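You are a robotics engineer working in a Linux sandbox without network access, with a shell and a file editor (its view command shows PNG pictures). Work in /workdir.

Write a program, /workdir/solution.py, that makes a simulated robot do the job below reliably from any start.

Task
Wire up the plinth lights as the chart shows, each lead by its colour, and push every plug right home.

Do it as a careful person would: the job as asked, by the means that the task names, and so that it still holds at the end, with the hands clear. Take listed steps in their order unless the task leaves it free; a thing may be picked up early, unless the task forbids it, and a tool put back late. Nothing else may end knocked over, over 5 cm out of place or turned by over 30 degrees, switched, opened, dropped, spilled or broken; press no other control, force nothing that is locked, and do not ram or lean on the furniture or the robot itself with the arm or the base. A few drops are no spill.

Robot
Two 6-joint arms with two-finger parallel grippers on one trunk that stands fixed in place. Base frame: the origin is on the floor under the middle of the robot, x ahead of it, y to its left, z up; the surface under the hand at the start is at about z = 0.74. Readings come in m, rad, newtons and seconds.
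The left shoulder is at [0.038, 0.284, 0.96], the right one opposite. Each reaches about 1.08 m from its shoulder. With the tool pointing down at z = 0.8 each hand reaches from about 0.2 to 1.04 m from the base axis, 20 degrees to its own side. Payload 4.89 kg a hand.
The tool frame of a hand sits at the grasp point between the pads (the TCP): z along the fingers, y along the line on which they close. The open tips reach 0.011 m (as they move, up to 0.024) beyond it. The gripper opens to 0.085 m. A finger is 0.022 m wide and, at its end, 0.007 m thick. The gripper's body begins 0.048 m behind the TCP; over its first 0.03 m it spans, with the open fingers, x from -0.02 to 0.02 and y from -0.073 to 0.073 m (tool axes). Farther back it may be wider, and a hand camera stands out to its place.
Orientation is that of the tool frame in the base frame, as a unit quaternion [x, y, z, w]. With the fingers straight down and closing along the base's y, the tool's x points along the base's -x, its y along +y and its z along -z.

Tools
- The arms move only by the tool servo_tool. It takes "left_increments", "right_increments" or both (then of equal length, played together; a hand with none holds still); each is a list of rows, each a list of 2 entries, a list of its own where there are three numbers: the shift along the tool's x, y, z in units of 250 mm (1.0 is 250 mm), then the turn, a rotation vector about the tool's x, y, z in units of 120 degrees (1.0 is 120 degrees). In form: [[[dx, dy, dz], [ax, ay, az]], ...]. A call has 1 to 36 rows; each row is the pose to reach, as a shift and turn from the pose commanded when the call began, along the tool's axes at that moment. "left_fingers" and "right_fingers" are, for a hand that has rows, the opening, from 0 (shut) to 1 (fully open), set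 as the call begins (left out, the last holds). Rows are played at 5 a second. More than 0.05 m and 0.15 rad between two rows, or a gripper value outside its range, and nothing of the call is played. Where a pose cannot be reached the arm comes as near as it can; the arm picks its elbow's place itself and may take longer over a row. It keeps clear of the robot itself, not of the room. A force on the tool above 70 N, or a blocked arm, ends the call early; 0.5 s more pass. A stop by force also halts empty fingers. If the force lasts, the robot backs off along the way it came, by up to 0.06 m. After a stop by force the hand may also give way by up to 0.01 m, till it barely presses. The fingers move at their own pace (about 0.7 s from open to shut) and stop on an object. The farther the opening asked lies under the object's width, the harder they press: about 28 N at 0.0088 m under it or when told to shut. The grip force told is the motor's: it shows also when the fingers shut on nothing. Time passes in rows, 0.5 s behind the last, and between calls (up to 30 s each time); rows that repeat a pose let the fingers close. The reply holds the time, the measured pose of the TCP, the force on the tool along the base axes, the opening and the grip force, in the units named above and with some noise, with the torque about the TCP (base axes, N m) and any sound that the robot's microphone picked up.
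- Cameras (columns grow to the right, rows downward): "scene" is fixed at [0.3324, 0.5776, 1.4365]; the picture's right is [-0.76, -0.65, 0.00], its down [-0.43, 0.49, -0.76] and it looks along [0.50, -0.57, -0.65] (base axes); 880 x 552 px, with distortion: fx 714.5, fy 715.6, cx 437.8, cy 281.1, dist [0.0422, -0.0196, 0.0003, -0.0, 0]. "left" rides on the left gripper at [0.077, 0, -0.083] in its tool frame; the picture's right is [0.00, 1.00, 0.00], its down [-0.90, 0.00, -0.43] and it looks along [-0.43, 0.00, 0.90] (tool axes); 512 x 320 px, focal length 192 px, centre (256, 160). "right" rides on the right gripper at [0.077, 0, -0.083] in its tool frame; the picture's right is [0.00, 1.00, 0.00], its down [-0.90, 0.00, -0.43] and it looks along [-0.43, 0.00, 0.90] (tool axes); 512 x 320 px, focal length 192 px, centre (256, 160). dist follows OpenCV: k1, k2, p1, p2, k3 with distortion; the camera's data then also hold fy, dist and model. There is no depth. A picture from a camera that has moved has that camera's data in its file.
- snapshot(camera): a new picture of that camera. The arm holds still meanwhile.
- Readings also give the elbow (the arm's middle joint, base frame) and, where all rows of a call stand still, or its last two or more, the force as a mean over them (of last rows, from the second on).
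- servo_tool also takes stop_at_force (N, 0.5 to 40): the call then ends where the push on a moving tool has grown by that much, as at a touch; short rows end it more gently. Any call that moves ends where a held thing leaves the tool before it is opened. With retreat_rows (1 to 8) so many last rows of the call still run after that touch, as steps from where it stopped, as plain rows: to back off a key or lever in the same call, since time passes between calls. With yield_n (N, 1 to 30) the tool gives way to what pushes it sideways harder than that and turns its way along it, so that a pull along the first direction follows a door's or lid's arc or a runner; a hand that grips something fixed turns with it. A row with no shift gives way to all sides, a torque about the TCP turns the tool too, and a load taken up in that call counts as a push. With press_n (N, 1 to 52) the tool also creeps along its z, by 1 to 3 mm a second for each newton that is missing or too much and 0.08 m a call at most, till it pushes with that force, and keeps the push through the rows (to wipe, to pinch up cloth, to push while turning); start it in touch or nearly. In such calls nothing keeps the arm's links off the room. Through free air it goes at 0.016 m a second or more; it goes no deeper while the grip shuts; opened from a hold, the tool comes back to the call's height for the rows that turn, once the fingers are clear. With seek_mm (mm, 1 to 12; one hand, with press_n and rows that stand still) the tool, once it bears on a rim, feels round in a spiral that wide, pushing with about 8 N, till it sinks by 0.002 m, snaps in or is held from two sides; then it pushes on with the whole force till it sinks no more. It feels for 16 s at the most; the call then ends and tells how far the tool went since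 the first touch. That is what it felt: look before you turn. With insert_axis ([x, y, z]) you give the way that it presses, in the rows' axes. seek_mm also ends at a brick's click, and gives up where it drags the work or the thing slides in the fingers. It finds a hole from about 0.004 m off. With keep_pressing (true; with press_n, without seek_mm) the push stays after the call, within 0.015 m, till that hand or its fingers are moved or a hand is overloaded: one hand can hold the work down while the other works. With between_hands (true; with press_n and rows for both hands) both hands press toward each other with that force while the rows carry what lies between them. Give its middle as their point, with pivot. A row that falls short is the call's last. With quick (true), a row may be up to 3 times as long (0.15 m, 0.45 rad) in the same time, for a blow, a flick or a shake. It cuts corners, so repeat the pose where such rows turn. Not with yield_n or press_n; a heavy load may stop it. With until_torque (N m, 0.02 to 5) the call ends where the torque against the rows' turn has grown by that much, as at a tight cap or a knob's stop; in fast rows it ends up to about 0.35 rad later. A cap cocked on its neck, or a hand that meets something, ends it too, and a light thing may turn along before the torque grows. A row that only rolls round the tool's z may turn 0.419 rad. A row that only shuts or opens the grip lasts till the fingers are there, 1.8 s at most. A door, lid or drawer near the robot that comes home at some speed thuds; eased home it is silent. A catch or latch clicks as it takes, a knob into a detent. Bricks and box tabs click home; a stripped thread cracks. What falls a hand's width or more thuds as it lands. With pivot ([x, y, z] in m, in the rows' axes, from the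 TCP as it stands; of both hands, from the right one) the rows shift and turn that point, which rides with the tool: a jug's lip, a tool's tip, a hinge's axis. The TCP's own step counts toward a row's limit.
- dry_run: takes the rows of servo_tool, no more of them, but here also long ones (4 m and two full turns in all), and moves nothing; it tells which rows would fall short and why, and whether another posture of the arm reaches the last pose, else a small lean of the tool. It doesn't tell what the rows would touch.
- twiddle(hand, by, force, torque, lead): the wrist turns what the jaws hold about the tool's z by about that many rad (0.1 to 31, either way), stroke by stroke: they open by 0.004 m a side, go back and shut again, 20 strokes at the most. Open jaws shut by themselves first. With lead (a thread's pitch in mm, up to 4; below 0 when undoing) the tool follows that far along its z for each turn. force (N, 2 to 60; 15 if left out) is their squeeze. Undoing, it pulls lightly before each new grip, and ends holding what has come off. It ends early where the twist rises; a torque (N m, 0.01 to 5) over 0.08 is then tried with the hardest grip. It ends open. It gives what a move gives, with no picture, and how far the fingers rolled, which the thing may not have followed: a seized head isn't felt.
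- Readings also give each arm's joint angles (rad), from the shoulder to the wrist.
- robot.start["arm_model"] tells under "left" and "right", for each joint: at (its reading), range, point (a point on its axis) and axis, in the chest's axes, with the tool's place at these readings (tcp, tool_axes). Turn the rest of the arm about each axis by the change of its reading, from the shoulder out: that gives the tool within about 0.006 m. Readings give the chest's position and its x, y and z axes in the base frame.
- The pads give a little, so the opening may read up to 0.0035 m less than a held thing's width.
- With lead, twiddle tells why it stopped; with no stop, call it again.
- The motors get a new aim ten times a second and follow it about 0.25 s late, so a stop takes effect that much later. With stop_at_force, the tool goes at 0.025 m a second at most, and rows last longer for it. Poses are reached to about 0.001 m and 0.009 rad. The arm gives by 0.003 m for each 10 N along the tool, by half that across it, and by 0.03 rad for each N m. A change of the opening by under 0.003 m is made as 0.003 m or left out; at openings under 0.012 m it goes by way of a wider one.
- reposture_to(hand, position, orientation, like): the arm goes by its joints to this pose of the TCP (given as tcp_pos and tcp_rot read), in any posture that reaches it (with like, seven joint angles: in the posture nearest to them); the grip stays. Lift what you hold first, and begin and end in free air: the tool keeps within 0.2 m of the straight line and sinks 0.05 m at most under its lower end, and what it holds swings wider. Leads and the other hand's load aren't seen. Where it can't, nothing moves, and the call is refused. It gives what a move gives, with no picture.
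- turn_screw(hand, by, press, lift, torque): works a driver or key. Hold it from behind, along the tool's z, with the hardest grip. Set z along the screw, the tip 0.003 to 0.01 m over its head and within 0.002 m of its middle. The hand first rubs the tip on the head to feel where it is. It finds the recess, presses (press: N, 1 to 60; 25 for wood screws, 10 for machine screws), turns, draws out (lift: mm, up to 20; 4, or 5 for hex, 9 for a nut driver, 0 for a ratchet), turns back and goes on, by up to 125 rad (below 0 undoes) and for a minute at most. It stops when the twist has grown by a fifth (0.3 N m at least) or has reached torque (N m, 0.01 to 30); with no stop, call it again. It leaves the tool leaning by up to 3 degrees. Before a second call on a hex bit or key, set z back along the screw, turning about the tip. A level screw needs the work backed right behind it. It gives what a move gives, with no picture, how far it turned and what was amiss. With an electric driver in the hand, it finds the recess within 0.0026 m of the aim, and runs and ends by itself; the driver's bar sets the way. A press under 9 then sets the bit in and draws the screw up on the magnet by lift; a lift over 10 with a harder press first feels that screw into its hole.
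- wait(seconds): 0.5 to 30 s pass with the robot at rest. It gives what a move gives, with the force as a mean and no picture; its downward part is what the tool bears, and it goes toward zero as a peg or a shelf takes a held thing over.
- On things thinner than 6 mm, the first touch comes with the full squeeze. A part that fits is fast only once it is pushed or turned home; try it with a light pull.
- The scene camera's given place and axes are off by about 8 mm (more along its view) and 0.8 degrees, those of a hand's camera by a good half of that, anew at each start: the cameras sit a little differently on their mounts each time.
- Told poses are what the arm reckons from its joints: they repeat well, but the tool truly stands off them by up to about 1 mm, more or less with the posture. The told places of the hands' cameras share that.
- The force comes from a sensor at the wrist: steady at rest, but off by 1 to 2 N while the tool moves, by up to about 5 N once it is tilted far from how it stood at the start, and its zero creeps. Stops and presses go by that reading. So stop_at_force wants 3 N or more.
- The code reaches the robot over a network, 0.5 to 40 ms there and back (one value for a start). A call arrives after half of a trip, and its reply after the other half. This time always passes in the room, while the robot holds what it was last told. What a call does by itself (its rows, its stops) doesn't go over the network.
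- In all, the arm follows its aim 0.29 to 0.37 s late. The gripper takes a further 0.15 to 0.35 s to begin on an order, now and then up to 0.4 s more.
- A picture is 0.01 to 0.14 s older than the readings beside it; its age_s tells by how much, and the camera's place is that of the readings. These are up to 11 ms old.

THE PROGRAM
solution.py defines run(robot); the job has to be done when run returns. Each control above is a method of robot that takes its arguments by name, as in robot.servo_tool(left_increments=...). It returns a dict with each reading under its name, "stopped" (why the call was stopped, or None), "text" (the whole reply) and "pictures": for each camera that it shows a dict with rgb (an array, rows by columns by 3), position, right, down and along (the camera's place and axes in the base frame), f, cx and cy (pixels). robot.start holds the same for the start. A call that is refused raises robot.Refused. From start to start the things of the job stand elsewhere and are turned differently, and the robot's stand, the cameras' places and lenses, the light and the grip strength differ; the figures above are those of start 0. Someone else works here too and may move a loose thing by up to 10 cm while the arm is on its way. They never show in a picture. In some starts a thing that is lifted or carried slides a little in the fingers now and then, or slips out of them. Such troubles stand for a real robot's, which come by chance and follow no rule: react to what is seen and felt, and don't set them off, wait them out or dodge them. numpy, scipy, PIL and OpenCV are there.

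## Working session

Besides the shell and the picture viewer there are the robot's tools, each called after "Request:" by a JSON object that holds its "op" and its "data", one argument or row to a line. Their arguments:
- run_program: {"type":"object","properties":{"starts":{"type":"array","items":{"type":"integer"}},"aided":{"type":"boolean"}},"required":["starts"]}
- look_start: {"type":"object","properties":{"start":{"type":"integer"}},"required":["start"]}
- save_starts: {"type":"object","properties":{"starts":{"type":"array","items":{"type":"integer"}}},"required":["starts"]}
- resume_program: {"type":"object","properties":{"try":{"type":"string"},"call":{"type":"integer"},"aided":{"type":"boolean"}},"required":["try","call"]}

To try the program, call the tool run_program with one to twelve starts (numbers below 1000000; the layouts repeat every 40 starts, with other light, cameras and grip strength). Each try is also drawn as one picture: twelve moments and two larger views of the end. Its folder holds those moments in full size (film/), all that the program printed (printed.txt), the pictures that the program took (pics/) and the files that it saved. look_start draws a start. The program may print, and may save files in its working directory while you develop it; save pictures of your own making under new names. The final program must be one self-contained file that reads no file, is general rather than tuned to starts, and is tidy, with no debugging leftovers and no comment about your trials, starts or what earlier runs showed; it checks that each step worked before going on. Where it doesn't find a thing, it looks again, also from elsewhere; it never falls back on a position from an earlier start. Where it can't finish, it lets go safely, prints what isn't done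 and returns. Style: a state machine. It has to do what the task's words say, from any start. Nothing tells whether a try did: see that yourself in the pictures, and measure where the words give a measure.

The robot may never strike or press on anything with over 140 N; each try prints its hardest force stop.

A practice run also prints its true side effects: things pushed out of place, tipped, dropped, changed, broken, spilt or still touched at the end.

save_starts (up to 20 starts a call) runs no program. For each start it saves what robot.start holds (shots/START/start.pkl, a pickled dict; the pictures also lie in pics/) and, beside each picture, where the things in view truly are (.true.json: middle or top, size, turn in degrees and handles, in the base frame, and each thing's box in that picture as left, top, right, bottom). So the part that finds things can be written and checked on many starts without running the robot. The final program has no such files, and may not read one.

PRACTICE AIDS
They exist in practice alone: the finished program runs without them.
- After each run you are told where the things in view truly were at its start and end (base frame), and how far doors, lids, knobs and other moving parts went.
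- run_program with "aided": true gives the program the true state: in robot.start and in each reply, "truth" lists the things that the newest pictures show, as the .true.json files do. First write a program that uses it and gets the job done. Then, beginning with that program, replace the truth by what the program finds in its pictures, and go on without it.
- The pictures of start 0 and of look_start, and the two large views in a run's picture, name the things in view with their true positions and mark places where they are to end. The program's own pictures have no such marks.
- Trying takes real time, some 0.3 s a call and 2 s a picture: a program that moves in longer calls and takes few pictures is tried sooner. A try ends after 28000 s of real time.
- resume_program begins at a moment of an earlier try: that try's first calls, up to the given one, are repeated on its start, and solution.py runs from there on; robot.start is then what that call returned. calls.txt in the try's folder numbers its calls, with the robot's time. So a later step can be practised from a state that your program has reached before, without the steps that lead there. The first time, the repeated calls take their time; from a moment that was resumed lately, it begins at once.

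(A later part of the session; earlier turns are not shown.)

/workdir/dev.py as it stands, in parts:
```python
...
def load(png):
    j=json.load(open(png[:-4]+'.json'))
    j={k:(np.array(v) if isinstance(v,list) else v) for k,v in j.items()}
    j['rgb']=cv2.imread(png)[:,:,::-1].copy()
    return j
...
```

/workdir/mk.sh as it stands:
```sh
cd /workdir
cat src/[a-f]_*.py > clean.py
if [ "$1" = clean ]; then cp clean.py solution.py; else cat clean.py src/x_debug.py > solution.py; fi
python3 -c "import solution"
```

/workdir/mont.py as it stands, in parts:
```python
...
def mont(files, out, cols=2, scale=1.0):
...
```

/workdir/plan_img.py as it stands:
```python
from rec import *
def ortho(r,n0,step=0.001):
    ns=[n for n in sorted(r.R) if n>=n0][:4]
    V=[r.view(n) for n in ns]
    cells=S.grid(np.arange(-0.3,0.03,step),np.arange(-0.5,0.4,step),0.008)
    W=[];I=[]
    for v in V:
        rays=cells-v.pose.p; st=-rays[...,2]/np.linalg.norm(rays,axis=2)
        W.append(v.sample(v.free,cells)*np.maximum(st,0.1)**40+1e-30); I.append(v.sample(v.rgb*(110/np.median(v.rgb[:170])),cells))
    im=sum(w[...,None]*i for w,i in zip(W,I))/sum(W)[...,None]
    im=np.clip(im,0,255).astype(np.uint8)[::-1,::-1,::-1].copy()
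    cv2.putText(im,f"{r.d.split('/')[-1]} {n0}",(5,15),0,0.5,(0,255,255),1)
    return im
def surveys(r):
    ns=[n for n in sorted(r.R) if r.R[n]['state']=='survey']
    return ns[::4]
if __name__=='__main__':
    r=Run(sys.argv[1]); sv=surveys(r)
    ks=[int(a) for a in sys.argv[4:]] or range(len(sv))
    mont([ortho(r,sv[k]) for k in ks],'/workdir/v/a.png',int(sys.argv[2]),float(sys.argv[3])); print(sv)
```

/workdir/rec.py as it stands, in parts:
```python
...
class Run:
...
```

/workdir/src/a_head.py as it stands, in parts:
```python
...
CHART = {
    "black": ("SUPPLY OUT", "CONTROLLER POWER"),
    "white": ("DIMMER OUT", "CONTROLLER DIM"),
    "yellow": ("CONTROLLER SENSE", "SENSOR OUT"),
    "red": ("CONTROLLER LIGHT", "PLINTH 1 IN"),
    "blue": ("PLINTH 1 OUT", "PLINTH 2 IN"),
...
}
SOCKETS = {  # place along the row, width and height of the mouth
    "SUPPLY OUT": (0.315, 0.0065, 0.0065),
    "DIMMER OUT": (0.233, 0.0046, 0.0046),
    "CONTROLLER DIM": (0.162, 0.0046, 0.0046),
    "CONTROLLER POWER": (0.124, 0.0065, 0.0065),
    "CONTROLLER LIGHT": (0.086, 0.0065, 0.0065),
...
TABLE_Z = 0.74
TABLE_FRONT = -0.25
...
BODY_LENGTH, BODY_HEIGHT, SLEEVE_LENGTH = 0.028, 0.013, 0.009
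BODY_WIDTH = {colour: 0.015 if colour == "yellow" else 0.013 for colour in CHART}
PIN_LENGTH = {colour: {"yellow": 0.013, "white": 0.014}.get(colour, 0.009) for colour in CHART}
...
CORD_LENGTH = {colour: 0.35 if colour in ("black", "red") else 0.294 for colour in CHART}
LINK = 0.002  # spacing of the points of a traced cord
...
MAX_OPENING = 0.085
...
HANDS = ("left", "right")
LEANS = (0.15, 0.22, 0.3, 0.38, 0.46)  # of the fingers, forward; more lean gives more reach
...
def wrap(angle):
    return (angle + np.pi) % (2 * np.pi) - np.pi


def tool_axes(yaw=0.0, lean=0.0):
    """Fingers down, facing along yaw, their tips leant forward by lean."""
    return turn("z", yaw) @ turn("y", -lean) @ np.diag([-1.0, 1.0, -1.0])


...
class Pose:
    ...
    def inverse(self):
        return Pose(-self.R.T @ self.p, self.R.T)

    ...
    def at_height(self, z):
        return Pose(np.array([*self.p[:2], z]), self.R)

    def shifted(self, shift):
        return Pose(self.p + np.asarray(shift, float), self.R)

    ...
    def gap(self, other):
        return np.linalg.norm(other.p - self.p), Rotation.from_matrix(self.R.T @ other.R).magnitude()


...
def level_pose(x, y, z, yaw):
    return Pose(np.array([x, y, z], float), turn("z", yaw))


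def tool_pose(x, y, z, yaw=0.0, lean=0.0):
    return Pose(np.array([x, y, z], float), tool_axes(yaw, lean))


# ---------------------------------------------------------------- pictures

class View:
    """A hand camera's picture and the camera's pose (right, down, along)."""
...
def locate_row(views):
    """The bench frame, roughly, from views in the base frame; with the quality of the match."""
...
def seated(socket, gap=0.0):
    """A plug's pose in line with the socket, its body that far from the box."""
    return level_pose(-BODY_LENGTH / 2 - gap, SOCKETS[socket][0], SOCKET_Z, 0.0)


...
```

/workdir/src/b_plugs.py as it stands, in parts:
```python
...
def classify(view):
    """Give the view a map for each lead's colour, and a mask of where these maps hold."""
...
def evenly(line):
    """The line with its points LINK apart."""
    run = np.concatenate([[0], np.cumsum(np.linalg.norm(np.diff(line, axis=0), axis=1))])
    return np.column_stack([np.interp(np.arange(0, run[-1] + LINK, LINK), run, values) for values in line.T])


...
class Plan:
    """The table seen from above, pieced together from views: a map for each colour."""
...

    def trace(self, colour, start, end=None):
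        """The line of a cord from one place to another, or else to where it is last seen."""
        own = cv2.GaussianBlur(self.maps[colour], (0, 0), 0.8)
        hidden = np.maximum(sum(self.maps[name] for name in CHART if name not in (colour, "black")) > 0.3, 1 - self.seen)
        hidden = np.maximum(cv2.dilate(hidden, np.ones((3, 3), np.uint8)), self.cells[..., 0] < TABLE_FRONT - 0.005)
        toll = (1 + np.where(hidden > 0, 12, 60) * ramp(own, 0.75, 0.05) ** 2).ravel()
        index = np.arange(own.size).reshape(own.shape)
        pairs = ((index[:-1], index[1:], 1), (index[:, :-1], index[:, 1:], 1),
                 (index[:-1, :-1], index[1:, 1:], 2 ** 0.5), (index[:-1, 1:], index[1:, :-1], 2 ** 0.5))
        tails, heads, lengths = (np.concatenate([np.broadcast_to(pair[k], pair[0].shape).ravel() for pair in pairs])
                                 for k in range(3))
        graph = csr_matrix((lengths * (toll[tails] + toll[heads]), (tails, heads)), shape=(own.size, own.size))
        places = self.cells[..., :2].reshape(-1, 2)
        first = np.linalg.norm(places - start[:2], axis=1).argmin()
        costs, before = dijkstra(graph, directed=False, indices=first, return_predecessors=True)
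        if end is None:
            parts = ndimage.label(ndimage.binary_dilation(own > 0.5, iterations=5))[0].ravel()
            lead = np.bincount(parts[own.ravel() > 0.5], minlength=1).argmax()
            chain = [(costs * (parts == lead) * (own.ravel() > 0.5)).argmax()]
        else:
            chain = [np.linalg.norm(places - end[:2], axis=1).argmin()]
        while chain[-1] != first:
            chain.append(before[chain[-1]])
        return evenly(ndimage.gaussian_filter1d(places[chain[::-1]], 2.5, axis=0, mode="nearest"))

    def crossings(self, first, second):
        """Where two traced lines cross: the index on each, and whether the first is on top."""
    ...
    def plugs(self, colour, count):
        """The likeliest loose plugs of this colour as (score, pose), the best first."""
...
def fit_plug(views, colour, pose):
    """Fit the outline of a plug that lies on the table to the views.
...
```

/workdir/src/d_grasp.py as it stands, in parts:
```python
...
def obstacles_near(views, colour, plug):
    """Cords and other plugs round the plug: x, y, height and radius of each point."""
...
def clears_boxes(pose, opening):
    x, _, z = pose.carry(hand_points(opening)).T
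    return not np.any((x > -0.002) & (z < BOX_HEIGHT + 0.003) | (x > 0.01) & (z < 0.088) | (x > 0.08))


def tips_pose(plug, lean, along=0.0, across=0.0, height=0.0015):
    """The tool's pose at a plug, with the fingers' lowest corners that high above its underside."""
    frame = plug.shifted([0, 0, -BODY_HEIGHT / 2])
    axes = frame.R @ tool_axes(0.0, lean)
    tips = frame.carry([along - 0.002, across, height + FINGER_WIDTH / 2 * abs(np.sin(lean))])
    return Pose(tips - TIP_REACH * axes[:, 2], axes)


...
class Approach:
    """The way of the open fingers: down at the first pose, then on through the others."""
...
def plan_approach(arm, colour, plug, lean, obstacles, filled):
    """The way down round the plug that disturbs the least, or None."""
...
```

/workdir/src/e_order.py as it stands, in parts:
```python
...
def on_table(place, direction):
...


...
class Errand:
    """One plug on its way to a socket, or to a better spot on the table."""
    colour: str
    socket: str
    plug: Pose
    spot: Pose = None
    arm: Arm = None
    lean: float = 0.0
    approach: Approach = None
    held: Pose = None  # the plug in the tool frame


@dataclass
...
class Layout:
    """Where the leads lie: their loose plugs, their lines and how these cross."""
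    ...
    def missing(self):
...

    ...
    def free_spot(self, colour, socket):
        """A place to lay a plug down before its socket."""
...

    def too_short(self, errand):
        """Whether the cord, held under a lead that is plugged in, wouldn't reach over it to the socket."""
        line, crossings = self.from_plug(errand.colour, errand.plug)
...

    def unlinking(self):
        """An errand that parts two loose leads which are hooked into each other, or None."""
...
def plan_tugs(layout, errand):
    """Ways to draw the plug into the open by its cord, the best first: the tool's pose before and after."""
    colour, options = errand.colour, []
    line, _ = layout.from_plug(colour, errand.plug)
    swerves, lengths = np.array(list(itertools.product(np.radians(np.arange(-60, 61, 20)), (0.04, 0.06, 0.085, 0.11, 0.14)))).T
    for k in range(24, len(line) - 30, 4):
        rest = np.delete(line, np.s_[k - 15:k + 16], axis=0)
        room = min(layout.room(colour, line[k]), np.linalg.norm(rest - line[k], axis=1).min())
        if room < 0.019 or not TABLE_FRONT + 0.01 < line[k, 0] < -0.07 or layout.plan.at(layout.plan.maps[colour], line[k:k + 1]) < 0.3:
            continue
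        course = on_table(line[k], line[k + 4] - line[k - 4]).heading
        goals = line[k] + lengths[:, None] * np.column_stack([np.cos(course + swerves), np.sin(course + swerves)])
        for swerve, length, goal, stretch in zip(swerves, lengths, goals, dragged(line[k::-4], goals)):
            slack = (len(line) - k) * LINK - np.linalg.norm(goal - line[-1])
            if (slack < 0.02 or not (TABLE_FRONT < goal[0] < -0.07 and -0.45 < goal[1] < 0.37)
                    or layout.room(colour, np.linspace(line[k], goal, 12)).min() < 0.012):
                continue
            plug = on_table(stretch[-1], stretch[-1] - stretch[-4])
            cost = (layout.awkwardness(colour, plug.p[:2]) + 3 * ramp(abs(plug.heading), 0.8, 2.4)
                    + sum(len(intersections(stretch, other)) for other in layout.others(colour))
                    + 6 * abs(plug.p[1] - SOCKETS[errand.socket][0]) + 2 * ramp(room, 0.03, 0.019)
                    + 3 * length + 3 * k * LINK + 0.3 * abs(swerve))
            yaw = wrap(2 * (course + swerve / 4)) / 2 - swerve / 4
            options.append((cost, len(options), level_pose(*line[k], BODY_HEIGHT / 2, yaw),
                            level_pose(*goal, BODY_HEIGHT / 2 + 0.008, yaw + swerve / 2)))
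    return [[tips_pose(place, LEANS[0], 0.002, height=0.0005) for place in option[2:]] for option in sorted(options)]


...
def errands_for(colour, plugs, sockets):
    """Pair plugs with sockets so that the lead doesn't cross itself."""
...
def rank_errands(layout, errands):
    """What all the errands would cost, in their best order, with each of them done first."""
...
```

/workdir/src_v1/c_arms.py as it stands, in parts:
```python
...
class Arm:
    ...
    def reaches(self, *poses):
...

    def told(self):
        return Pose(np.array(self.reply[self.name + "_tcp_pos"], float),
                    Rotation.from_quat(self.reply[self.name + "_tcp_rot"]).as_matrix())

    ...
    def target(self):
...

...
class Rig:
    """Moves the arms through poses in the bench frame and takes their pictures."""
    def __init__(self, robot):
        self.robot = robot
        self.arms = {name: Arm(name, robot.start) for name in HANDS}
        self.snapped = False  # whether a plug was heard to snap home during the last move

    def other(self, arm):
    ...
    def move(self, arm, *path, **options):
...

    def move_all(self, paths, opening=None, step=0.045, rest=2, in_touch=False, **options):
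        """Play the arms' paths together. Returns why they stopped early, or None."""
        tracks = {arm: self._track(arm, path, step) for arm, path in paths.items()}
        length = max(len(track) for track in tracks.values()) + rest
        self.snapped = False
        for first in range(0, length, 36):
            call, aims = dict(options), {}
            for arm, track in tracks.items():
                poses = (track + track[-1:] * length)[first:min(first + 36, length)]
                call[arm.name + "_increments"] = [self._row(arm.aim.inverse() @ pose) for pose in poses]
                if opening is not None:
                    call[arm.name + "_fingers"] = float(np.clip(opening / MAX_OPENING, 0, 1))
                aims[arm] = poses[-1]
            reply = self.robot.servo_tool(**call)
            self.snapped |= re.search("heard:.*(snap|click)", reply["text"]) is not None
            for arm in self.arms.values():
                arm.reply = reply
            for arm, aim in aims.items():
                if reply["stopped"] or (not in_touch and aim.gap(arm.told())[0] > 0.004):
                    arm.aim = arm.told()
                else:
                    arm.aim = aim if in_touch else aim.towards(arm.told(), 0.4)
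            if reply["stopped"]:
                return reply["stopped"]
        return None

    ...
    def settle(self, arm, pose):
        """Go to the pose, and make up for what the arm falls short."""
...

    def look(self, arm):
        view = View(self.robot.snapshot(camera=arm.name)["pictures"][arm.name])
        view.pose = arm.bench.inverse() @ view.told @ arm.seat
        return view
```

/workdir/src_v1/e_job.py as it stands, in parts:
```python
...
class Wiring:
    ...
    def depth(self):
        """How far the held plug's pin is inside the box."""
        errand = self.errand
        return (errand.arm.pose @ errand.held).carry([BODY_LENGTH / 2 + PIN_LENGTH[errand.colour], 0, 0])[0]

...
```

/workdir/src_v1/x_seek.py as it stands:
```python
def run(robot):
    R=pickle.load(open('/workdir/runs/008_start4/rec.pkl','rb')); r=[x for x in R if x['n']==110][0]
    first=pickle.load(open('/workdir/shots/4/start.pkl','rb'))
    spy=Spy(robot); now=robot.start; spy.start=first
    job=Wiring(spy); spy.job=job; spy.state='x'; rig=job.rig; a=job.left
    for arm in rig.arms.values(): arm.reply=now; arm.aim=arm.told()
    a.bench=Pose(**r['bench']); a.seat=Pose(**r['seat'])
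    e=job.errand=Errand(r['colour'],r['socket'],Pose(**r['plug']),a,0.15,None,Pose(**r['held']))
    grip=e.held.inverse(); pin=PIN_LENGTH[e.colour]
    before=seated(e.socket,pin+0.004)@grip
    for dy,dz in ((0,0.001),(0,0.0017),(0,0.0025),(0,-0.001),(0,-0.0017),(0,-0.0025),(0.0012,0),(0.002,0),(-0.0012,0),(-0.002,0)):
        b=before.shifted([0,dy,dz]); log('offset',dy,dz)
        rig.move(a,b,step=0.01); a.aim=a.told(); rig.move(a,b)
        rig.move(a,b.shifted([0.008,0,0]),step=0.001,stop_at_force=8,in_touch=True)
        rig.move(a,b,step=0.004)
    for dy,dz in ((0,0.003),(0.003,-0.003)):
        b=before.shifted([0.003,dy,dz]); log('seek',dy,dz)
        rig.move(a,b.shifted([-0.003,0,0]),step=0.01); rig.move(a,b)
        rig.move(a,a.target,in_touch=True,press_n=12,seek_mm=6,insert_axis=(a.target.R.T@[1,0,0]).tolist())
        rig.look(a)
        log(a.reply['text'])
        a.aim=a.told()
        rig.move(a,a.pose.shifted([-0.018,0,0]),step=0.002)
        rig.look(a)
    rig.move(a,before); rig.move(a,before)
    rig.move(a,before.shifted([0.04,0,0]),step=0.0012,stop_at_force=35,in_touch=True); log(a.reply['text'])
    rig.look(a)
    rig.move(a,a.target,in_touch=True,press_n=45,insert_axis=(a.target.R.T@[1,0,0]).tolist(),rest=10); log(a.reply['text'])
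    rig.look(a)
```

```bash
cd /workdir && python3 - <<'EOF'
s=open('src/e_order.py').read()
s=s.replace('''the best first: the tool's pose before and after."""''','''the best first: the grip's place before and after."""''')
s=s.replace("    return [[tips_pose(place, LEANS[0], 0.002, height=0.0005) for place in option[2:]] for option in sorted(options)]","    return [option[2:] for option in sorted(options)]")
s=s.replace('''    held: Pose = None  # the plug in the tool frame
''','''    held: Pose = None  # the plug in the tool frame
    tug: list = None  # the tool's poses, where the plug first has to be drawn out by its cord
''')
open('src/e_order.py','w').write(s)
s=open('src/c_arms.py').read()
s=s.replace('''        self.snapped = False  # whether a plug was heard to snap home during the last move
''','''        self.snapped = False  # whether a plug has been heard to snap home since this was cleared
''').replace('''        self.snapped = False
        for first''','''        for first''')
s=s.replace('''    def look(self, arm):''','''    def lift_clear(self, arm, height):
        """Let go and rise to that height. Where a cord holds the fingers, give it slack and try again."""
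        for _ in range(5):
            pose = arm.pose
            rise = height - pose.p[2]
            if rise < 0.005 or not self.move(arm, pose.shifted([-0.004, 0, min(rise, 0.03)]), pose.shifted([-0.01, 0, rise]),
                                             step=0.006, stop_at_force=5):
                return True
            pull = arm.force * [1, 1, 0]
            self.move(arm, arm.pose.shifted(0.025 * pull / (np.linalg.norm(pull) + 1e-6) - [0, 0, 0.005]),
                      step=0.004, stop_at_force=4)
        return False

    def look(self, arm):''').replace('"""Let go and rise to that height.','"""Rise to that height.')
open('src/c_arms.py','w').write(s)
EOF
cat > src/f_job.py <<'EOF'


# ---------------------------------------------------------------- the state machine

class State(Enum):
    FIND_ROW = auto()
    CALIBRATE = auto()
    SURVEY = auto()
    CHOOSE = auto()
    TUG = auto()
    INSPECT = auto()
    GRASP = auto()
    CARRY = auto()
    PUT_DOWN = auto()
    ENTER = auto()
    PUSH = auto()
    RESEAT = auto()
    PULL_OUT = auto()
    RELEASE = auto()
    VERIFY = auto()
    FINISH = auto()
    DONE = auto()


CARRY_Z = 0.06  # of a held plug
TRAVEL_Z = 0.11  # of the empty tool
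LOOSE_OPENING = 0.024


class Wiring:
    """Each state is a method of the same name that returns the next state."""

    def __init__(self, robot):
        self.rig = Rig(robot)
        self.left, self.right = (self.rig.arms[name] for name in HANDS)
        self.empty = set(SOCKETS)
        self.unsnapped = set()  # sockets whose plug is in, but wasn't heard to snap home
        self.suspect = set()  # sockets whose plug may have been pulled since it went home
        self.tested = set()  # suspects that have been pushed once more
        self.tries = Counter()  # of each step, for each socket
        self.misses = Counter()  # failures to take up each socket's plug since it was last drawn out
        self.vain_looks = 0
        self.layout = None
        self.errand = None

    def run(self):
        state = State.FIND_ROW
        while state is not State.DONE:
            try:
                state = getattr(self, state.name.lower())()
            except self.rig.robot.Refused as refusal:
                print(f"The robot refused a move: {refusal}")
                state = State.DONE if state is State.FINISH else State.FINISH
        for socket in sorted(self.empty | self.unsnapped):
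            print(f"Not done: the {COLOUR_FOR[socket]} plug is not home in {socket}.")

    @property
    def filled(self):
        return [socket for socket in SOCKETS if socket not in self.empty]

    def may_try(self, step, socket=None, limit=3):
        self.tries[step, socket] += 1
        return self.tries[step, socket] <= limit

    # ------------------------------------------------------------ looking round

    def find_row(self):
        """Find the row of boxes: in the first pictures, else from other places."""
        if not self.may_try(State.FIND_ROW, limit=4):
            print("The row of boxes was not found.")
            return State.FINISH
        again = self.tries[State.FIND_ROW, None] - 1
        if again:
            self.left.bench = self.right.bench = self.left.seat = self.right.seat = level_pose(0, 0, 0, 0)
            self.rig.move_all({arm: [tool_pose(0.6 + 0.03 * again, (0.3 - 0.03 * again) * arm.side, TABLE_Z + 0.3, 0, 0.1)]
                               for arm in (self.left, self.right)}, rest=3)
        quality, rough = locate_row([self.rig.look(arm) if again else View(self.rig.robot.start["pictures"][arm.name])
                                     for arm in (self.left, self.right)])
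        if quality < 0.45:
            return State.FIND_ROW
        self.left.bench = self.right.bench = rough
        return State.CALIBRATE

    def calibrate(self):
        """Sight the sockets from five sides with each hand's camera."""
        views = {self.left: [], self.right: []}
        aside = 0.012 * (self.tries[State.FIND_ROW, None] - 1)
        for x, y, z, yaw, lean in ((-0.05, 0.05, 0.09, 0, 0.35), (-0.045, 0, 0.09, 0.55, 0.35), (-0.04, -0.04, 0.085, 0, 0.7),
                                   (-0.045, 0, 0.09, -0.55, 0.35), (-0.085, -0.02, 0.075, 0, 0.05)):
            self.rig.move_all({arm: [tool_pose(x, y + middle + aside, z, yaw, lean)]
                               for arm, middle in ((self.left, 0.15), (self.right, -0.22))}, rest=3)
            for arm in views:
                views[arm].append(self.rig.look(arm))
        results = {arm: calibrate(views[arm], arm.bench) for arm in views}
        if None in results.values():
            return State.FIND_ROW
        for arm, result in results.items():
            arm.bench, arm.seat = result
        return State.SURVEY

    def look_from(self, stations, x, z, lean):
        """Pictures of both hands from pairs of places along the row."""
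        views = []
        for places in stations:
            self.rig.move_all({arm: [arm.within_reach(tool_pose(x, y, z, 0, lean))]
                               for arm, y in zip((self.left, self.right), places)}, opening=MAX_OPENING, rest=3)
            views += [self.rig.look(self.left), self.rig.look(self.right)]
        return views

    def survey(self):
        """See how the leads lie; where a plug isn't found, look again from elsewhere."""
        ahead, aside, lower = ((0, 0, 0), (0.05, 0.06, 0.03), (-0.03, -0.06, 0.02))[self.vain_looks % 3]
        views = self.look_from(np.array([(0.07, -0.35), (0.27, -0.14)]) + aside, ahead - 0.1, 0.21 - lower, -0.1)
        self.layout = Layout(Plan(views, (-0.3, 0.0), (-0.5, 0.4), self.filled), self.empty)
        if self.layout.missing():
            self.vain_looks += 1
            if self.vain_looks % 3:
                return State.SURVEY
        self.vain_looks = 0
        return State.CHOOSE

    # ------------------------------------------------------------ choosing what to do next

    def choose(self):
        """Part leads that are hooked together, else take the plug that is best done first."""
        layout = self.layout
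        self.errand = layout.unlinking()
        if self.errand and self.may_try(State.PUT_DOWN) and self.pick_arm():
            return State.INSPECT
        for colour in layout.missing():
            if colour in layout.lines:
                line = layout.lines[colour]
                self.errand = Errand(colour, layout.wanted[colour][0], on_table(line[-1], line[-1] - line[-8]))
                if self.pick_tug():
                    return State.TUG
        errands = [errand for colour in CHART for errand in errands_for(colour, layout.loose[colour], layout.wanted[colour])]
        costs = [cost + 0.4 * self.tries[State.INSPECT, errand.socket] ** 2
                 for errand, cost in zip(errands, rank_errands(layout, errands))]
        for k in np.argsort(costs):
            self.errand = errand = errands[k]
            hindered = self.misses[errand.socket] >= 2 or layout.too_short(errand) or not self.pick_arm()
            if hindered and self.pick_tug():
                return State.TUG
            if self.pick_arm() and self.may_try(State.INSPECT, errand.socket, limit=7):
                return State.INSPECT
        return State.VERIFY

    def arms_for(self, y):
        """Both arms, the one on the side of this place first."""
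        return sorted(self.rig.arms.values(), key=lambda arm: -arm.side * (y + arm.bench.p[1]))

    def pick_arm(self):
        """Give the errand the arm and the least lean that reach both of its ends."""
        errand = self.errand
        goal = errand.spot or seated(errand.socket, -0.01)
        for lean, arm in itertools.product(LEANS, self.arms_for((errand.plug.p[1] + goal.p[1]) / 2)):
            grasp = tips_pose(errand.plug, lean)
            if (arm.reaches(grasp.shifted([0.005, 0, 0]), tips_pose(goal, lean))
                    and clears_boxes(grasp.shifted([0.002, 0, 0]), 0.022)):
                errand.arm, errand.lean = arm, lean
                return True
        return False

    def pick_tug(self):
        """Give the errand a way to draw its plug out by the cord."""
        errand = self.errand
        if not self.may_try(State.TUG, errand.socket, limit=5):
            return False
        for places in plan_tugs(self.layout, errand):
            for lean, arm in itertools.product((0.0, 0.15), self.arms_for(places[0].p[1])):
                poses = [tips_pose(place, lean, 0.002, height=0.0005) for place in places]
                if arm.reaches(*poses) and all(clears_boxes(pose, LOOSE_OPENING) for pose in poses):
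                    errand.arm, errand.tug = arm, poses
                    return True
        return False

    # ------------------------------------------------------------ taking a plug up

    def hover(self, pose, **options):
        """Bring the errand's arm to the pose, with the other one out of the way."""
        other = self.rig.other(self.errand.arm)
        self.rig.move_all({self.errand.arm: [pose], other: [tool_pose(-0.15, 0.45 * other.side, 0.25)]}, rest=3, **options)

    def close_on(self, poses, opening, width):
        """Go down along the poses and shut the fingers if nothing wider lies between them."""
        rig, arm = self.rig, self.errand.arm
        rig.move(arm, poses[0].at_height(TRAVEL_Z - 0.01), poses[0].at_height(poses[0].p[2] + 0.05), opening=opening, rest=3)
        rig.move(arm, *poses, step=0.004, stop_at_force=6)
        distance, angle = arm.pose.gap(poses[-1])
        if distance > 0.004 or angle > 0.08:
            return False
        rig.move(arm, arm.target, opening=width + 0.002, rest=3)
        if arm.squeeze > 5:
            return False
        rig.move(arm, arm.target, opening=0.0, rest=4)
        return True

    def strained(self):
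        """A cord has been pulled taut: the plugs nearby have to be tried again."""
        near = {socket for socket in self.filled if abs(SOCKETS[socket][0] - self.errand.arm.pose.p[1]) < 0.28}
        self.suspect |= near
        self.tested -= near

    def tug(self):
        """Draw a plug that can't be got at into the open, by its cord."""
        errand, rig = self.errand, self.rig
        arm, (first, last) = errand.arm, errand.tug
        self.hover(first.at_height(TRAVEL_Z), opening=0.018)
        if self.close_on([first], 0.018, 0.005) and arm.opening > 0.0008:
            self.misses[errand.socket] = 0
            if rig.move(arm, arm.target.at_height(last.p[2]), last, step=0.004, stop_at_force=7):
                self.strained()
            rig.look(arm)
        return State.RELEASE

    def inspect(self):
        """Look at the plug from close by, and find a way for the fingers to it."""
        errand = self.errand
        arm, (x, y, _) = errand.arm, errand.plug.p
        self.misses[errand.socket] += 1
        views = []
        for ahead, aside, lean in ((0.02, 0.06 * arm.side, 0.25), (0.02, -0.06 * arm.side, 0.25), (0.06, 0.0, 0.0)):
            self.hover(arm.within_reach(tool_pose(x + ahead, y + aside, TRAVEL_Z + 0.01 * (x > -0.08), 0, lean)))
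            views.append(self.rig.look(arm))
        found = Plan(views, (x - 0.05, min(x + 0.05, 0)), (y - 0.05, y + 0.05), self.filled).plugs(errand.colour, 2)
        found = [plug for score, plug in found if score > 0.5 and np.linalg.norm(plug.p - errand.plug.p) < 0.03]
        if not found:
            return State.SURVEY
        errand.plug, _ = fit_plug(views, errand.colour, found[0])
        self.rig.move(arm, tips_pose(errand.plug, errand.lean, height=0.07), rest=3)
        views.append(self.rig.look(arm))
        classify(views[-1])
        _, misfit = fit_plug(views[-1:], errand.colour, errand.plug)
        self.misfit = misfit
        if misfit > 0.35 and self.tries[State.INSPECT, errand.socket] < 2:
            return State.RELEASE
        errand.plug, _ = fit_plug(views, errand.colour, errand.plug)
        obstacles = obstacles_near(views, errand.colour, errand.plug)
        errand.approach = plan_approach(arm, errand.colour, errand.plug, errand.lean, obstacles, self.filled)
        if errand.approach is None:
            self.misses[errand.socket] += 1
            return State.RELEASE
        return State.GRASP

    def holding(self):
        return abs(self.errand.arm.opening - BODY_WIDTH[self.errand.colour] + 0.0002) < 0.0008

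    def take_hold(self):
        """Grip the errand's plug, and note how it sits in the hand."""
        errand = self.errand
        if not (self.close_on(errand.approach.poses, errand.approach.opening, BODY_WIDTH[errand.colour]) and self.holding()):
            return False
        errand.held = Pose((errand.arm.pose.inverse() @ errand.plug).p * [1, 0, 1], tool_axes(0, errand.lean).T)
        self.rig.snapped = False
        self.rig.look(errand.arm)
        return True

    def grasp(self):
        return State.CARRY if self.take_hold() else State.RELEASE

    def move_plug(self, *poses, **options):
        """Move the held plug through these poses. Returns why it stopped early, or None."""
        return self.rig.move(self.errand.arm, *(pose @ self.errand.held.inverse() for pose in poses), **options)

    @property
    def plug(self):
        return self.errand.arm.pose @ self.errand.held

    def carry(self):
        """Carry the plug to its socket or spot; where the cord catches, take it back the way it came."""
        errand = self.errand
        start = self.plug @ level_pose(-errand.approach.back_out, 0, 0.002, 0)
        lifted = Pose(np.array([min(start.p[0], -0.06), start.p[1], CARRY_Z]), start.R)
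        goal = (errand.spot or seated(errand.socket, 0.046)).at_height(CARRY_Z)
        caught = self.move_plug(start, start.shifted([0, 0, 0.018]), lifted, goal, step=0.005, stop_at_force=6)
        self.rig.look(errand.arm)
        if not self.holding():
            return State.RELEASE
        if caught:
            self.strained()
            self.misses[errand.socket] += 1
            self.move_plug(*([lifted] if self.plug.p[2] > CARRY_Z - 0.005 else []), start, step=0.005, stop_at_force=6)
            return State.RELEASE
        self.misses[errand.socket] = 0
        return State.PUT_DOWN if errand.spot else State.ENTER

    def put_down(self):
        """Lay the held plug on a free spot of the table."""
        errand = self.errand
        spot = errand.spot or self.layout.free_spot(errand.colour, errand.socket)
        away = self.plug.shifted([min(-0.06 - self.plug.p[0], 0), 0, 0])
        self.move_plug(away, spot.at_height(CARRY_Z), spot, step=0.005, stop_at_force=4)
        return State.RELEASE

    # ------------------------------------------------------------ plugging it in

    def depth(self):
        """How far the held plug's pin is inside the box."""
        return self.plug.carry([BODY_LENGTH / 2 + PIN_LENGTH[self.errand.colour], 0, 0])[0]

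    def enter(self):
        """Touch the box above the socket to learn where the pin ends, then feel the pin into the socket."""
        errand, rig = self.errand, self.rig
        arm, pin = errand.arm, PIN_LENGTH[errand.colour]
        above = seated(errand.socket, pin + 0.01).shifted([0, 0, 0.014])
        self.move_plug(above, step=0.005, stop_at_force=6)
        touched = self.move_plug(above.shifted([0.02, 0, 0]), step=0.001, stop_at_force=3, in_touch=True)
        error = self.depth()
        rig.look(arm)
        rig.move(arm, arm.pose.shifted([-0.005, 0, 0]), step=0.005)
        if not self.holding():
            return State.RELEASE
        if not touched or not -0.008 < error < 0.007:
            return State.PUT_DOWN
        errand.held = errand.held.shifted(-error * errand.held.R[:, 0])
        before = seated(errand.socket, pin + 0.004)
        rig.settle(arm, before @ errand.held.inverse())
        self.move_plug(before.shifted([0.009, 0, 0]), step=0.001, stop_at_force=7, in_touch=True)
        if self.depth() < 0.002:
            rig.move(arm, arm.target, in_touch=True, press_n=10, seek_mm=7, insert_axis=arm.target.R[0].tolist())
        if not self.holding():
            return State.RELEASE
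        return State.PUSH if self.depth() > 0.002 else State.PUT_DOWN

    def push(self):
        """Push the plug straight in, harder and harder, until it snaps home."""
        errand, rig = self.errand, self.rig
        arm, socket = errand.arm, errand.socket
        for force in (22, 32, 40) if socket in self.empty or socket in self.unsnapped else (22, 30):
            ahead = arm.target.shifted([PIN_LENGTH[errand.colour] - self.depth() + 0.016, 0, 0])
            rig.move(arm, ahead, step=0.001, rest=0, stop_at_force=force, in_touch=True)
            if rig.snapped:
                self.unsnapped.discard(socket)
                break
        rig.look(arm)
        if socket in self.unsnapped:
            return State.PULL_OUT
        if socket in self.empty and not rig.snapped:
            self.unsnapped.add(socket)
        self.empty.discard(socket)
        return State.RELEASE

    def reseat(self):
        """Take a new hold of a plug that is in its socket, to push it once more."""
        socket = min(self.unsnapped or self.suspect)
        self.errand = errand = Errand(COLOUR_FOR[socket], socket, seated(socket))
        if not (self.may_try(State.RESEAT, socket, limit=6) and self.pick_arm()):
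            self.suspect.discard(socket)
            self.tested.add(socket)
            return State.FINISH if self.unsnapped else State.VERIFY
        along = (-0.006, -0.003, -0.009)[(self.tries[State.RESEAT, socket] - 1) % 3]
        errand.approach = Approach([tips_pose(errand.plug, errand.lean, along)], BODY_WIDTH[errand.colour] + 0.008)
        self.hover(errand.approach.poses[0].at_height(TRAVEL_Z + 0.01), opening=errand.approach.opening)
        gripped = self.take_hold()
        if gripped or errand.arm.opening < 0.009:
            self.suspect.discard(socket)
            self.tested.add(socket)
        if errand.arm.opening < 0.009:
            self.unsnapped.discard(socket)
            self.empty.add(socket)
        return State.PUSH if gripped else State.RELEASE

    def pull_out(self):
        """Draw out a plug that won't snap home. One that holds against a light pull is home already."""
        errand, rig = self.errand, self.rig
        arm = errand.arm
        self.unsnapped.discard(errand.socket)
        rig.move(arm, arm.pose)
        if rig.move(arm, arm.pose.shifted([-0.03, 0, 0]), step=0.001, stop_at_force=10, in_touch=True):
            return State.PUSH
        self.empty.add(errand.socket)
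        return State.PUT_DOWN

    def release(self):
        """Open the fingers and lift them clear."""
        arm = self.errand.arm
        self.rig.move(arm, arm.target, opening=LOOSE_OPENING, rest=4)
        if not self.rig.lift_clear(arm, TRAVEL_Z):
            print("A cord holds the fingers.")
            return State.FINISH
        if self.unsnapped:
            return State.RESEAT
        return State.SURVEY if self.empty else State.VERIFY

    # ------------------------------------------------------------ ending

    def verify(self):
        """See that every plug still stands right home; push again where that is in doubt."""
        if not self.suspect:
            views = self.look_from(((0.275, -0.06), (0.145, -0.18), (0.065, -0.3)), 0.03, 0.13, 0.1)
            gaps = {}
            for socket in self.filled:
                view = min(views, key=lambda view: abs(view.pose.p[1] - SOCKETS[socket][0]))
                classify(view)
                plug, misfit = fit_plug([view], COLOUR_FOR[socket], seated(socket))
                gaps[socket] = seated(socket).p[0] - plug.p[0] if misfit < 0.3 else np.inf
                self.gaps = getattr(self, "gaps", []) + [(socket, round(1000 * (seated(socket).p[0] - plug.p[0]), 1), round(misfit, 2))]
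            self.suspect = {socket for socket, gap in gaps.items() if gap > 0.0012} - self.tested
        return State.RESEAT if self.suspect else State.FINISH

    def finish(self):
        """Leave both hands open and well above the work."""
        for arm in (self.left, self.right):
            if arm.opening < LOOSE_OPENING - 0.002:
                self.rig.move(arm, arm.target, opening=LOOSE_OPENING, rest=4)
            self.rig.lift_clear(arm, 0.2)
        return State.DONE


def run(robot):
    Wiring(robot).run()
EOF
python3 - <<'EOF'
s=open('/workdir/src/a_head.py').read()
s=s.replace('SOCKETS = {  # place','COLOUR_FOR = {socket: colour for colour, sockets in CHART.items() for socket in sockets}\nSOCKETS = {  # place')
open('/workdir/src/a_head.py','w').write(s)
s=open('/workdir/src/c_arms.py').read()
s=s.replace('''    def told(self):''','''    def within_reach(self, pose):
        """The pose, drawn back from the boxes as far as the arm needs."""
        while not self.reaches(pose) and pose.p[0] > TABLE_FRONT:
            pose = pose.shifted([-0.005, 0, 0])
        return pose

    def told(self):''')
open('/workdir/src/c_arms.py','w').write(s)
EOF
cat > src/x_debug.py <<'EOF'


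import pickle, time, traceback
def log(*a):
    with open('log.txt','a') as f: print(*a,file=f)
def fmt(pose):
    return f"{(pose.p[:2]*1000).round(1).tolist()} {np.degrees(pose.heading):.0f}deg"
REC=[]
class Spy:
    def __init__(s,robot): s.r=robot; s.start=robot.start; s.Refused=robot.Refused; s.n=0; s.job=None; s.truth=None; s.state=None
    def __getattr__(s,name):
        def call(**kw):
            s.n+=1
            r=getattr(s.r,name)(**kw); j=s.job
            if name=='snapshot':
                s.truth=r.get('truth'); e=j.errand
                if kw['camera'] in HANDS:
                    a=j.rig.arms[kw['camera']]
                    REC.append(dict(n=s.n,cam=kw['camera'],state=s.state,truth=s.truth,bench=a.bench.__dict__,seat=a.seat.__dict__,tool=a.pose.__dict__,opening=a.opening,
                        colour=e and e.colour,socket=e and e.socket,plug=e and e.plug.__dict__,held=e and e.held and e.held.__dict__,lean=e and e.lean,empty=set(j.empty)))
                    if e and s.truth and s.state not in('survey','calibrate','verify') and (s.state!='inspect' or a.pose.p[2]<0.1):
                        ref=(a.pose@e.held).p if e.held else e.plug.p
                        T=[(a.bench.inverse().carry(t['centre']),t) for t in s.truth if t['name']==e.colour+' plug']
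                        if T:
                            p,t=min(T,key=lambda pt:np.linalg.norm(pt[0]-ref)); yaw=np.radians(t['yaw']+90)
                            p=p+{'yellow':-0.002,'white':-0.0025}.get(e.colour,0)*np.array([np.cos(yaw),np.sin(yaw),0])
                            log(f"    {s.n} look true {(p*1000).round(1).tolist()} yaw {wrap(yaw)*57.3:.0f} tilt {t.get('tilt')} true-est {((p-ref)*1000).round(1).tolist()}")
            elif j.errand and j.errand.arm and s.state not in('survey','inspect','verify'):
                a=j.errand.arm; old=a.reply; a.reply=r
                log(f"    {s.n} t={r['time_s']:.0f} tcp {(a.pose.p*1000).round(1).tolist()} F {a.force.round(1).tolist()} w {a.opening*1000:.1f} g {r[a.name+'_grip_force']} {(r['stopped'] or '').replace('the force on the tool changed by as much as was asked','TOUCH').split('; the commanded')[0].split('):')[-1]}",[l for l in r['text'].split('\n') if l.startswith('heard')] or '','SEEK' if 'seek_mm' in kw else '')
                a.reply=old
            elif r.get('stopped') or 'heard' in r['text']: log('    STOP',s.n,r['stopped'],[l for l in r['text'].split('\n') if l.startswith('heard')])
            return r
        return call
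def hooked(spy):
    job=Wiring(spy); spy.job=job
    def hook(name):
        f=getattr(job,name)
        def g():
            spy.state=name; t=time.process_time(); n=spy.n
            nxt=f(); e=job.errand; extra=''
            if name=='survey':
                L=job.layout; extra=' '.join(sorted({f"{c[:3]}>{x.other[:3]}" for c in CHART for x in L.crossings[c] if x.on_top and (L.wanted[c] or L.wanted[x.other])}))+(f" MISSING {L.missing()}" if L.missing() else '')
            if name in('choose','reseat') and e and e.arm and nxt is not State.VERIFY:
                extra=f"{e.colour} -> {e.socket or fmt(e.spot)} {e.arm.name} lean {e.lean} plug {fmt(e.plug)}"
                if e.tug: extra+=f" tug {(e.tug[0].p[:2]*1000).round().tolist()} -> {(e.tug[1].p[:2]*1000).round().tolist()}"
            if name=='inspect' and e.approach:
                z=tips_pose(e.plug,e.lean,height=0); route=[((p.p-z.p)@e.plug.R*1000).round().astype(int).tolist() for p in e.approach.poses]
                extra=f"plug {fmt(e.plug)} misfit {job.misfit:.2f} open {e.approach.opening:.3f} route {route} back {e.approach.back_out:.3f}"
            elif name=='inspect': extra=f"misfit {getattr(job,'misfit',9):.2f}"
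            if name=='verify': extra=' '.join(f"{COLOUR_FOR[k][:3]}:{g}/{m}" for k,g,m in getattr(job,'gaps',[])); job.gaps=[]
            log(f"{name}[{n+1}-{spy.n}] -> {nxt.name} ({time.process_time()-t:.1f}s) {extra}")
            return nxt
        setattr(job,name,g)
    for st in State:
        if st is not State.DONE: hook(st.name.lower())
    return job
def run(robot):
    job=hooked(Spy(robot))
    try: job.run()
    except Exception:
        log(traceback.format_exc()); raise
    finally: pickle.dump(REC,open('rec.pkl','wb'))
EOF
sh mk.sh
cat > t9.py <<'EOF'
from plan_img import *
import itertools,time
COL=dict(black=(255,0,255),white=(255,255,0),red=(0,128,255),yellow=(0,255,255),green=(0,255,0),blue=(255,128,0))
class Fake:
    Refused=ValueError
    def __init__(s): s.start=pickle.load(open('shots/4/start.pkl','rb'))
def job_at(r,n):
    ns=[k for k in sorted(r.R) if k>=n][:4]
    job=S.Wiring(Fake()); job.empty=set(r.R[ns[0]]['empty'])
    for k in ns: job.rig.arms[r.R[k]['cam']].bench=S.Pose(**r.R[k]['bench'])
    job.layout=S.Layout(S.Plan([r.view(k) for k in ns],(-0.3,0.0),(-0.5,0.4),job.filled),job.empty)
    return job
def draw(job,name,z=2):
    L=job.layout; P=L.plan
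    im=cv2.resize(np.clip((P.rgb-25)*1.2,0,255).astype(np.uint8)[::-1,::-1,::-1],None,fx=z,fy=z,interpolation=cv2.INTER_CUBIC)
    px=lambda p:(int(((P.cells[0,-1,1]-p[1])/P.STEP+.5)*z),int(((P.cells[-1,0,0]-p[0])/P.STEP+.5)*z))
    for c,l in L.lines.items():
        for p in l[::4]: cv2.circle(im,px(p),1,COL[c],-1)
        for x in L.crossings[c]:
            if x.on_top: cv2.circle(im,px(l[x.index]),9,COL[c],1)
    e=job.errand
    if e:
        cv2.circle(im,px(e.plug.p),22,(255,255,255),1)
        if e.tug: cv2.arrowedLine(im,px(e.tug[0].p),px(e.tug[1].p),(255,255,255),2)
        else: cv2.arrowedLine(im,px(e.plug.p),px((e.spot or S.seated(e.socket)).p),(0,0,0),1)
    cv2.putText(im,name,(5,15),0,0.5,(0,255,255),1)
    return im
if __name__=='__main__':
    ims=[]
    for a in sys.argv[1:]:
        d,n,*m=a.split(':'); r=Run(d); t=time.time(); job=job_at(r,int(n))
        if m: job.misses.update({k:2 for k in S.SOCKETS})
        st=job.choose(); e=job.errand
        print(a,st.name,e and (e.colour,e.socket,e.arm and e.arm.name),job.layout.missing(),round(time.time()-t,1))
        ims.append(draw(job,a+' '+st.name))
    mont(ims,'v/a.png',2,0.75)
EOF
python3 t9.py 010_start2:17 010_start2:332 010_start2:363 010_start2:387 010_start9:145 010_start9:196 010_start9:389 010_start14:364:m 010_start15:362:m 010_start15:17 2>&1 | tail -30
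```

```text
010_start2:17 INSPECT ('yellow', None, 'right') [] 3.9
010_start2:332 INSPECT ('blue', 'PLINTH 2 IN', 'right') [] 1.8
010_start2:363 TUG ('green', 'PLINTH 2 OUT', 'right') [] 1.4
010_start2:387 TUG ('green', 'PLINTH 2 OUT', 'right') [] 1.5
010_start9:145 INSPECT ('red', 'CONTROLLER LIGHT', 'left') [] 3.4
010_start9:196 TUG ('red', 'CONTROLLER LIGHT', 'left') [] 3.3
010_start9:389 TUG ('red', 'CONTROLLER LIGHT', 'left') [] 1.4
010_start14:364:m TUG ('blue', 'PLINTH 2 IN', 'right') [] 1.5
010_start15:362:m TUG ('blue', 'PLINTH 2 IN', 'right') [] 2.1
010_start15:17 INSPECT ('white', 'CONTROLLER DIM', 'left') [] 3.9
```

View /workdir/v/a.png

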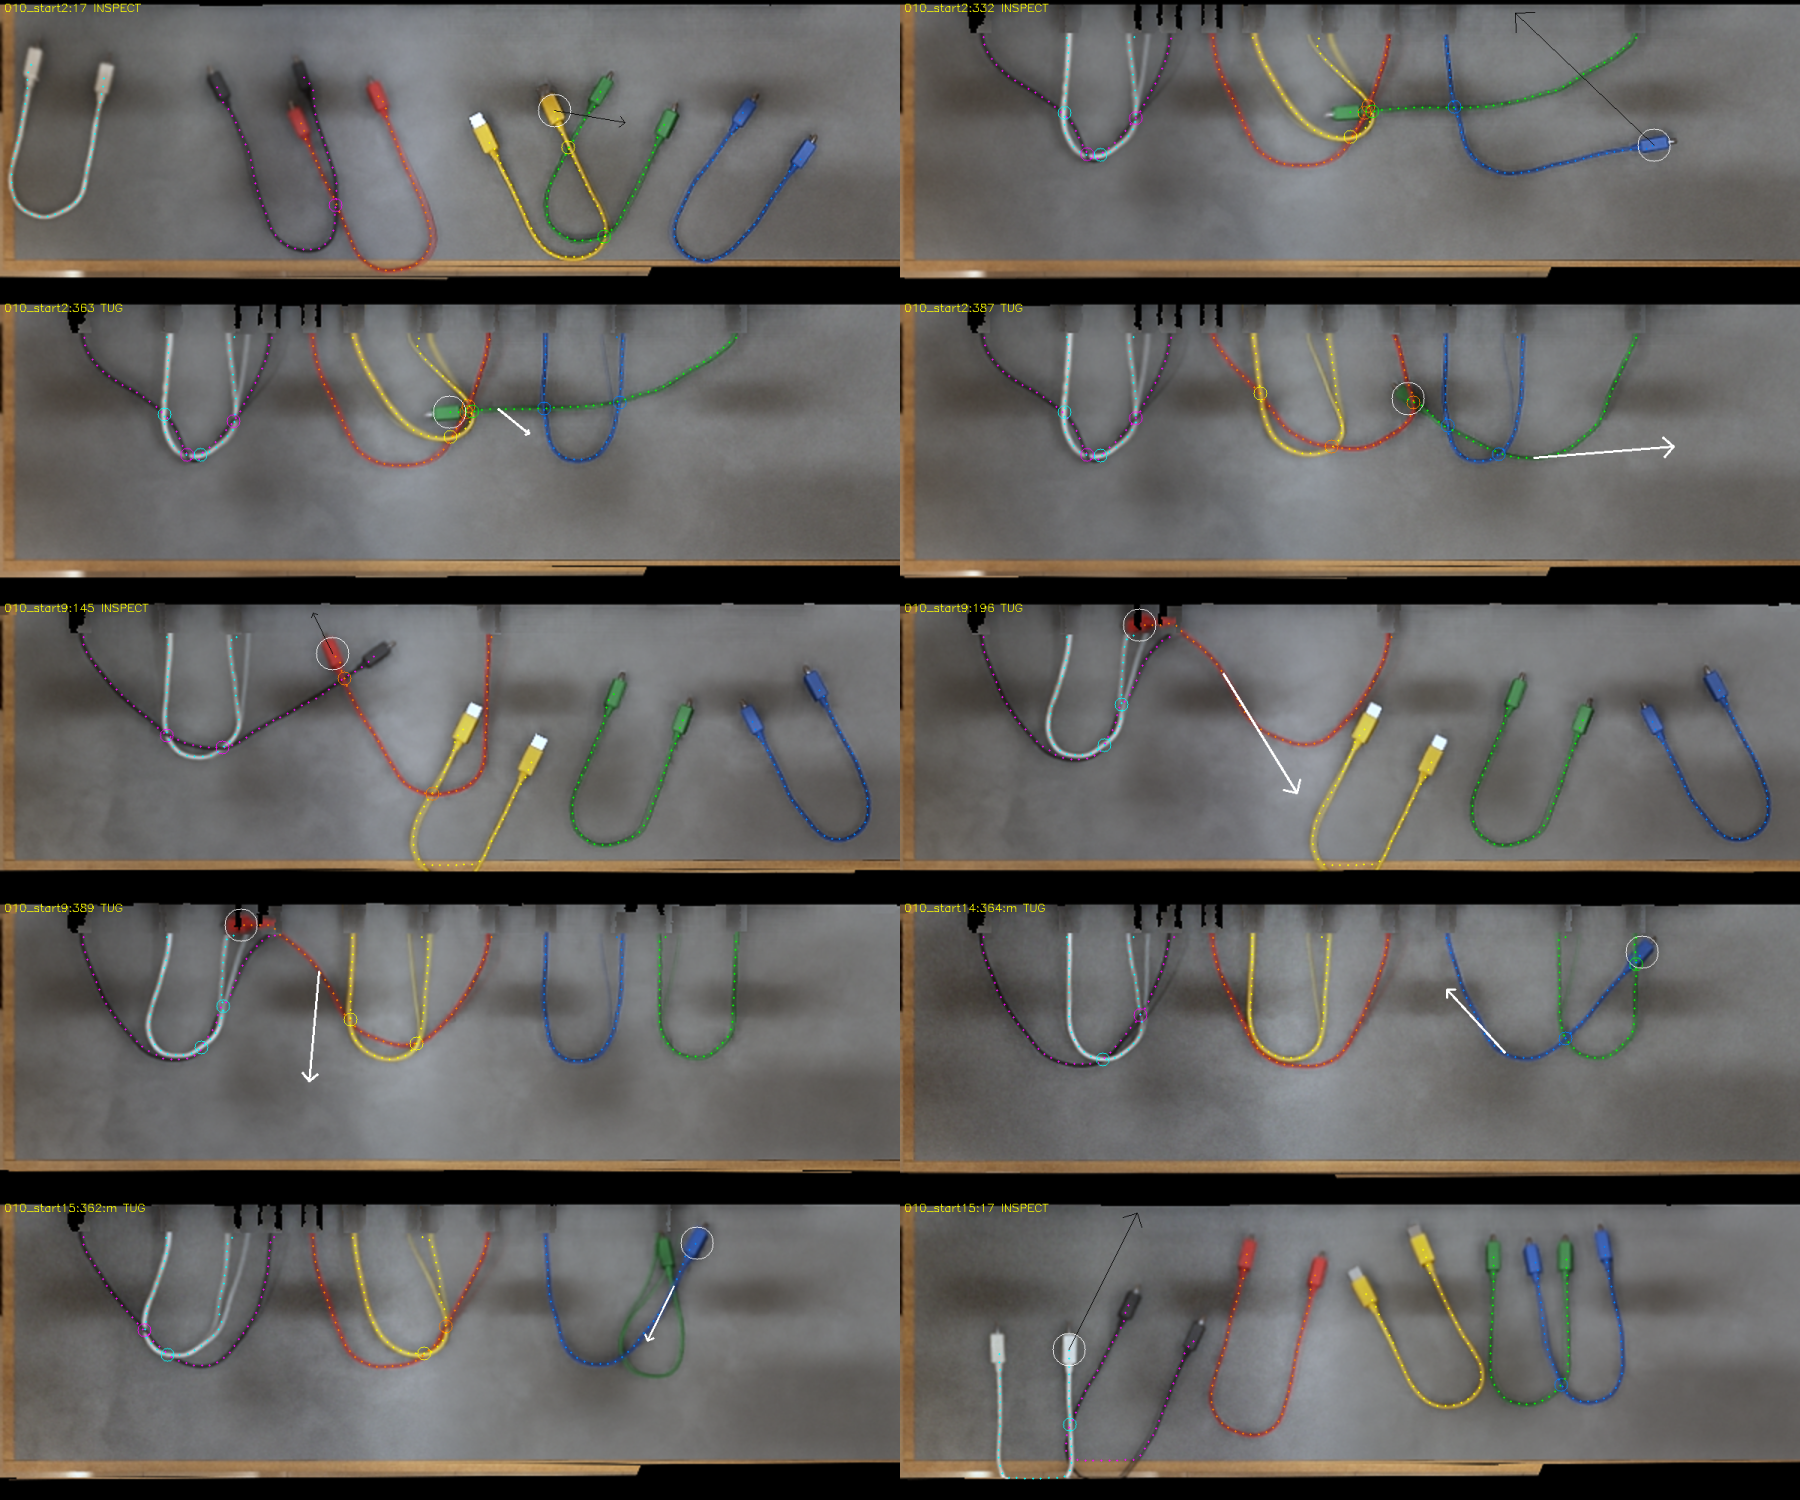

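```bash
cd /workdir && python3 - <<'EOF'
s=open('src/b_plugs.py').read()
s=s.replace('''    def trace(self, colour, start, end=None):
        """The line of a cord from one place to another, or else to where it is last seen."""
        own = cv2.GaussianBlur(self.maps[colour], (0, 0), 0.8)
''','''    def trace(self, colour, start, end=None):
        """The line of a cord from one place to another, or else to where it is last seen."""
        line = self._follow(colour, start, end)
        if end is not None and len(line) * LINK < 0.6 * CORD_LENGTH[colour]:  # it has cut off a loop
            line = self._follow(colour, start, None)
            line = evenly(np.vstack([line, self._follow(colour, line[-1], end, line[20:-4])]))
        return line

    def _follow(self, colour, start, end, taken=()):
        own = cv2.GaussianBlur(self.maps[colour], (0, 0), 0.8)
        for place in taken:
            cv2.circle(own, np.rint((place - self.cells[0, 0, :2]) / self.STEP).astype(int)[::-1].tolist(), 2, 0.3, -1)
''')
open('src/b_plugs.py','w').write(s)
EOF
cat > src/x_resume.py <<'EOF'
def run(robot):
    d,n,first_state,extra=RESUME[min(RESUME,key=lambda t:abs(t-robot.start['time_s']))]
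    R=pickle.load(open(f'/workdir/runs/{d}/rec.pkl','rb'))
    spy=Spy(robot); spy.n=n; now=robot.start; spy.start=pickle.load(open(f"/workdir/shots/{d.split('start')[1]}/start.pkl",'rb'))
    job=hooked(spy)
    for arm in job.rig.arms.values():
        arm.reply=now; arm.aim=arm.told(); r=[x for x in R if x['cam']==arm.name][-1]
        arm.bench=Pose(**r['bench']); arm.seat=Pose(**r['seat'])
    job.empty=set([x for x in R if x['n']>n][0]['empty'])
    exec(extra)
    state=State[first_state]
    try:
        while state is not State.DONE: state=getattr(job,state.name.lower())()
        log('LEFT',job.empty,job.unsnapped)
    except Exception:
        log(traceback.format_exc()); raise
    finally: pickle.dump(REC,open('rec.pkl','wb'))
EOF
sh mk.sh; python3 t9.py 010_start15:362:m 010_start15:253 | tail; for a in 2:361 9:194 14:362 15:360 4:144; do grep -E "^ *${a#*:}\b" runs/010_start${a%:*}/calls.txt | cut -c1-100; done; head -3 runs/010_start4/calls.txt | cut -c1-200
```

```text
010_start15:362:m TUG ('blue', 'PLINTH 2 IN', 'right') [] 2.1
010_start15:253 INSPECT ('blue', 'PLINTH 2 IN', 'right') [] 2.9
361 622.6 s servo_tool
194 325.3 s servo_tool
362 602.2 s servo_tool
360 575.8 s servo_tool
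144 230.0 s servo_tool
1 3.9 s servo_tool
2 3.9 s snapshot
3 3.9 s snapshot
```

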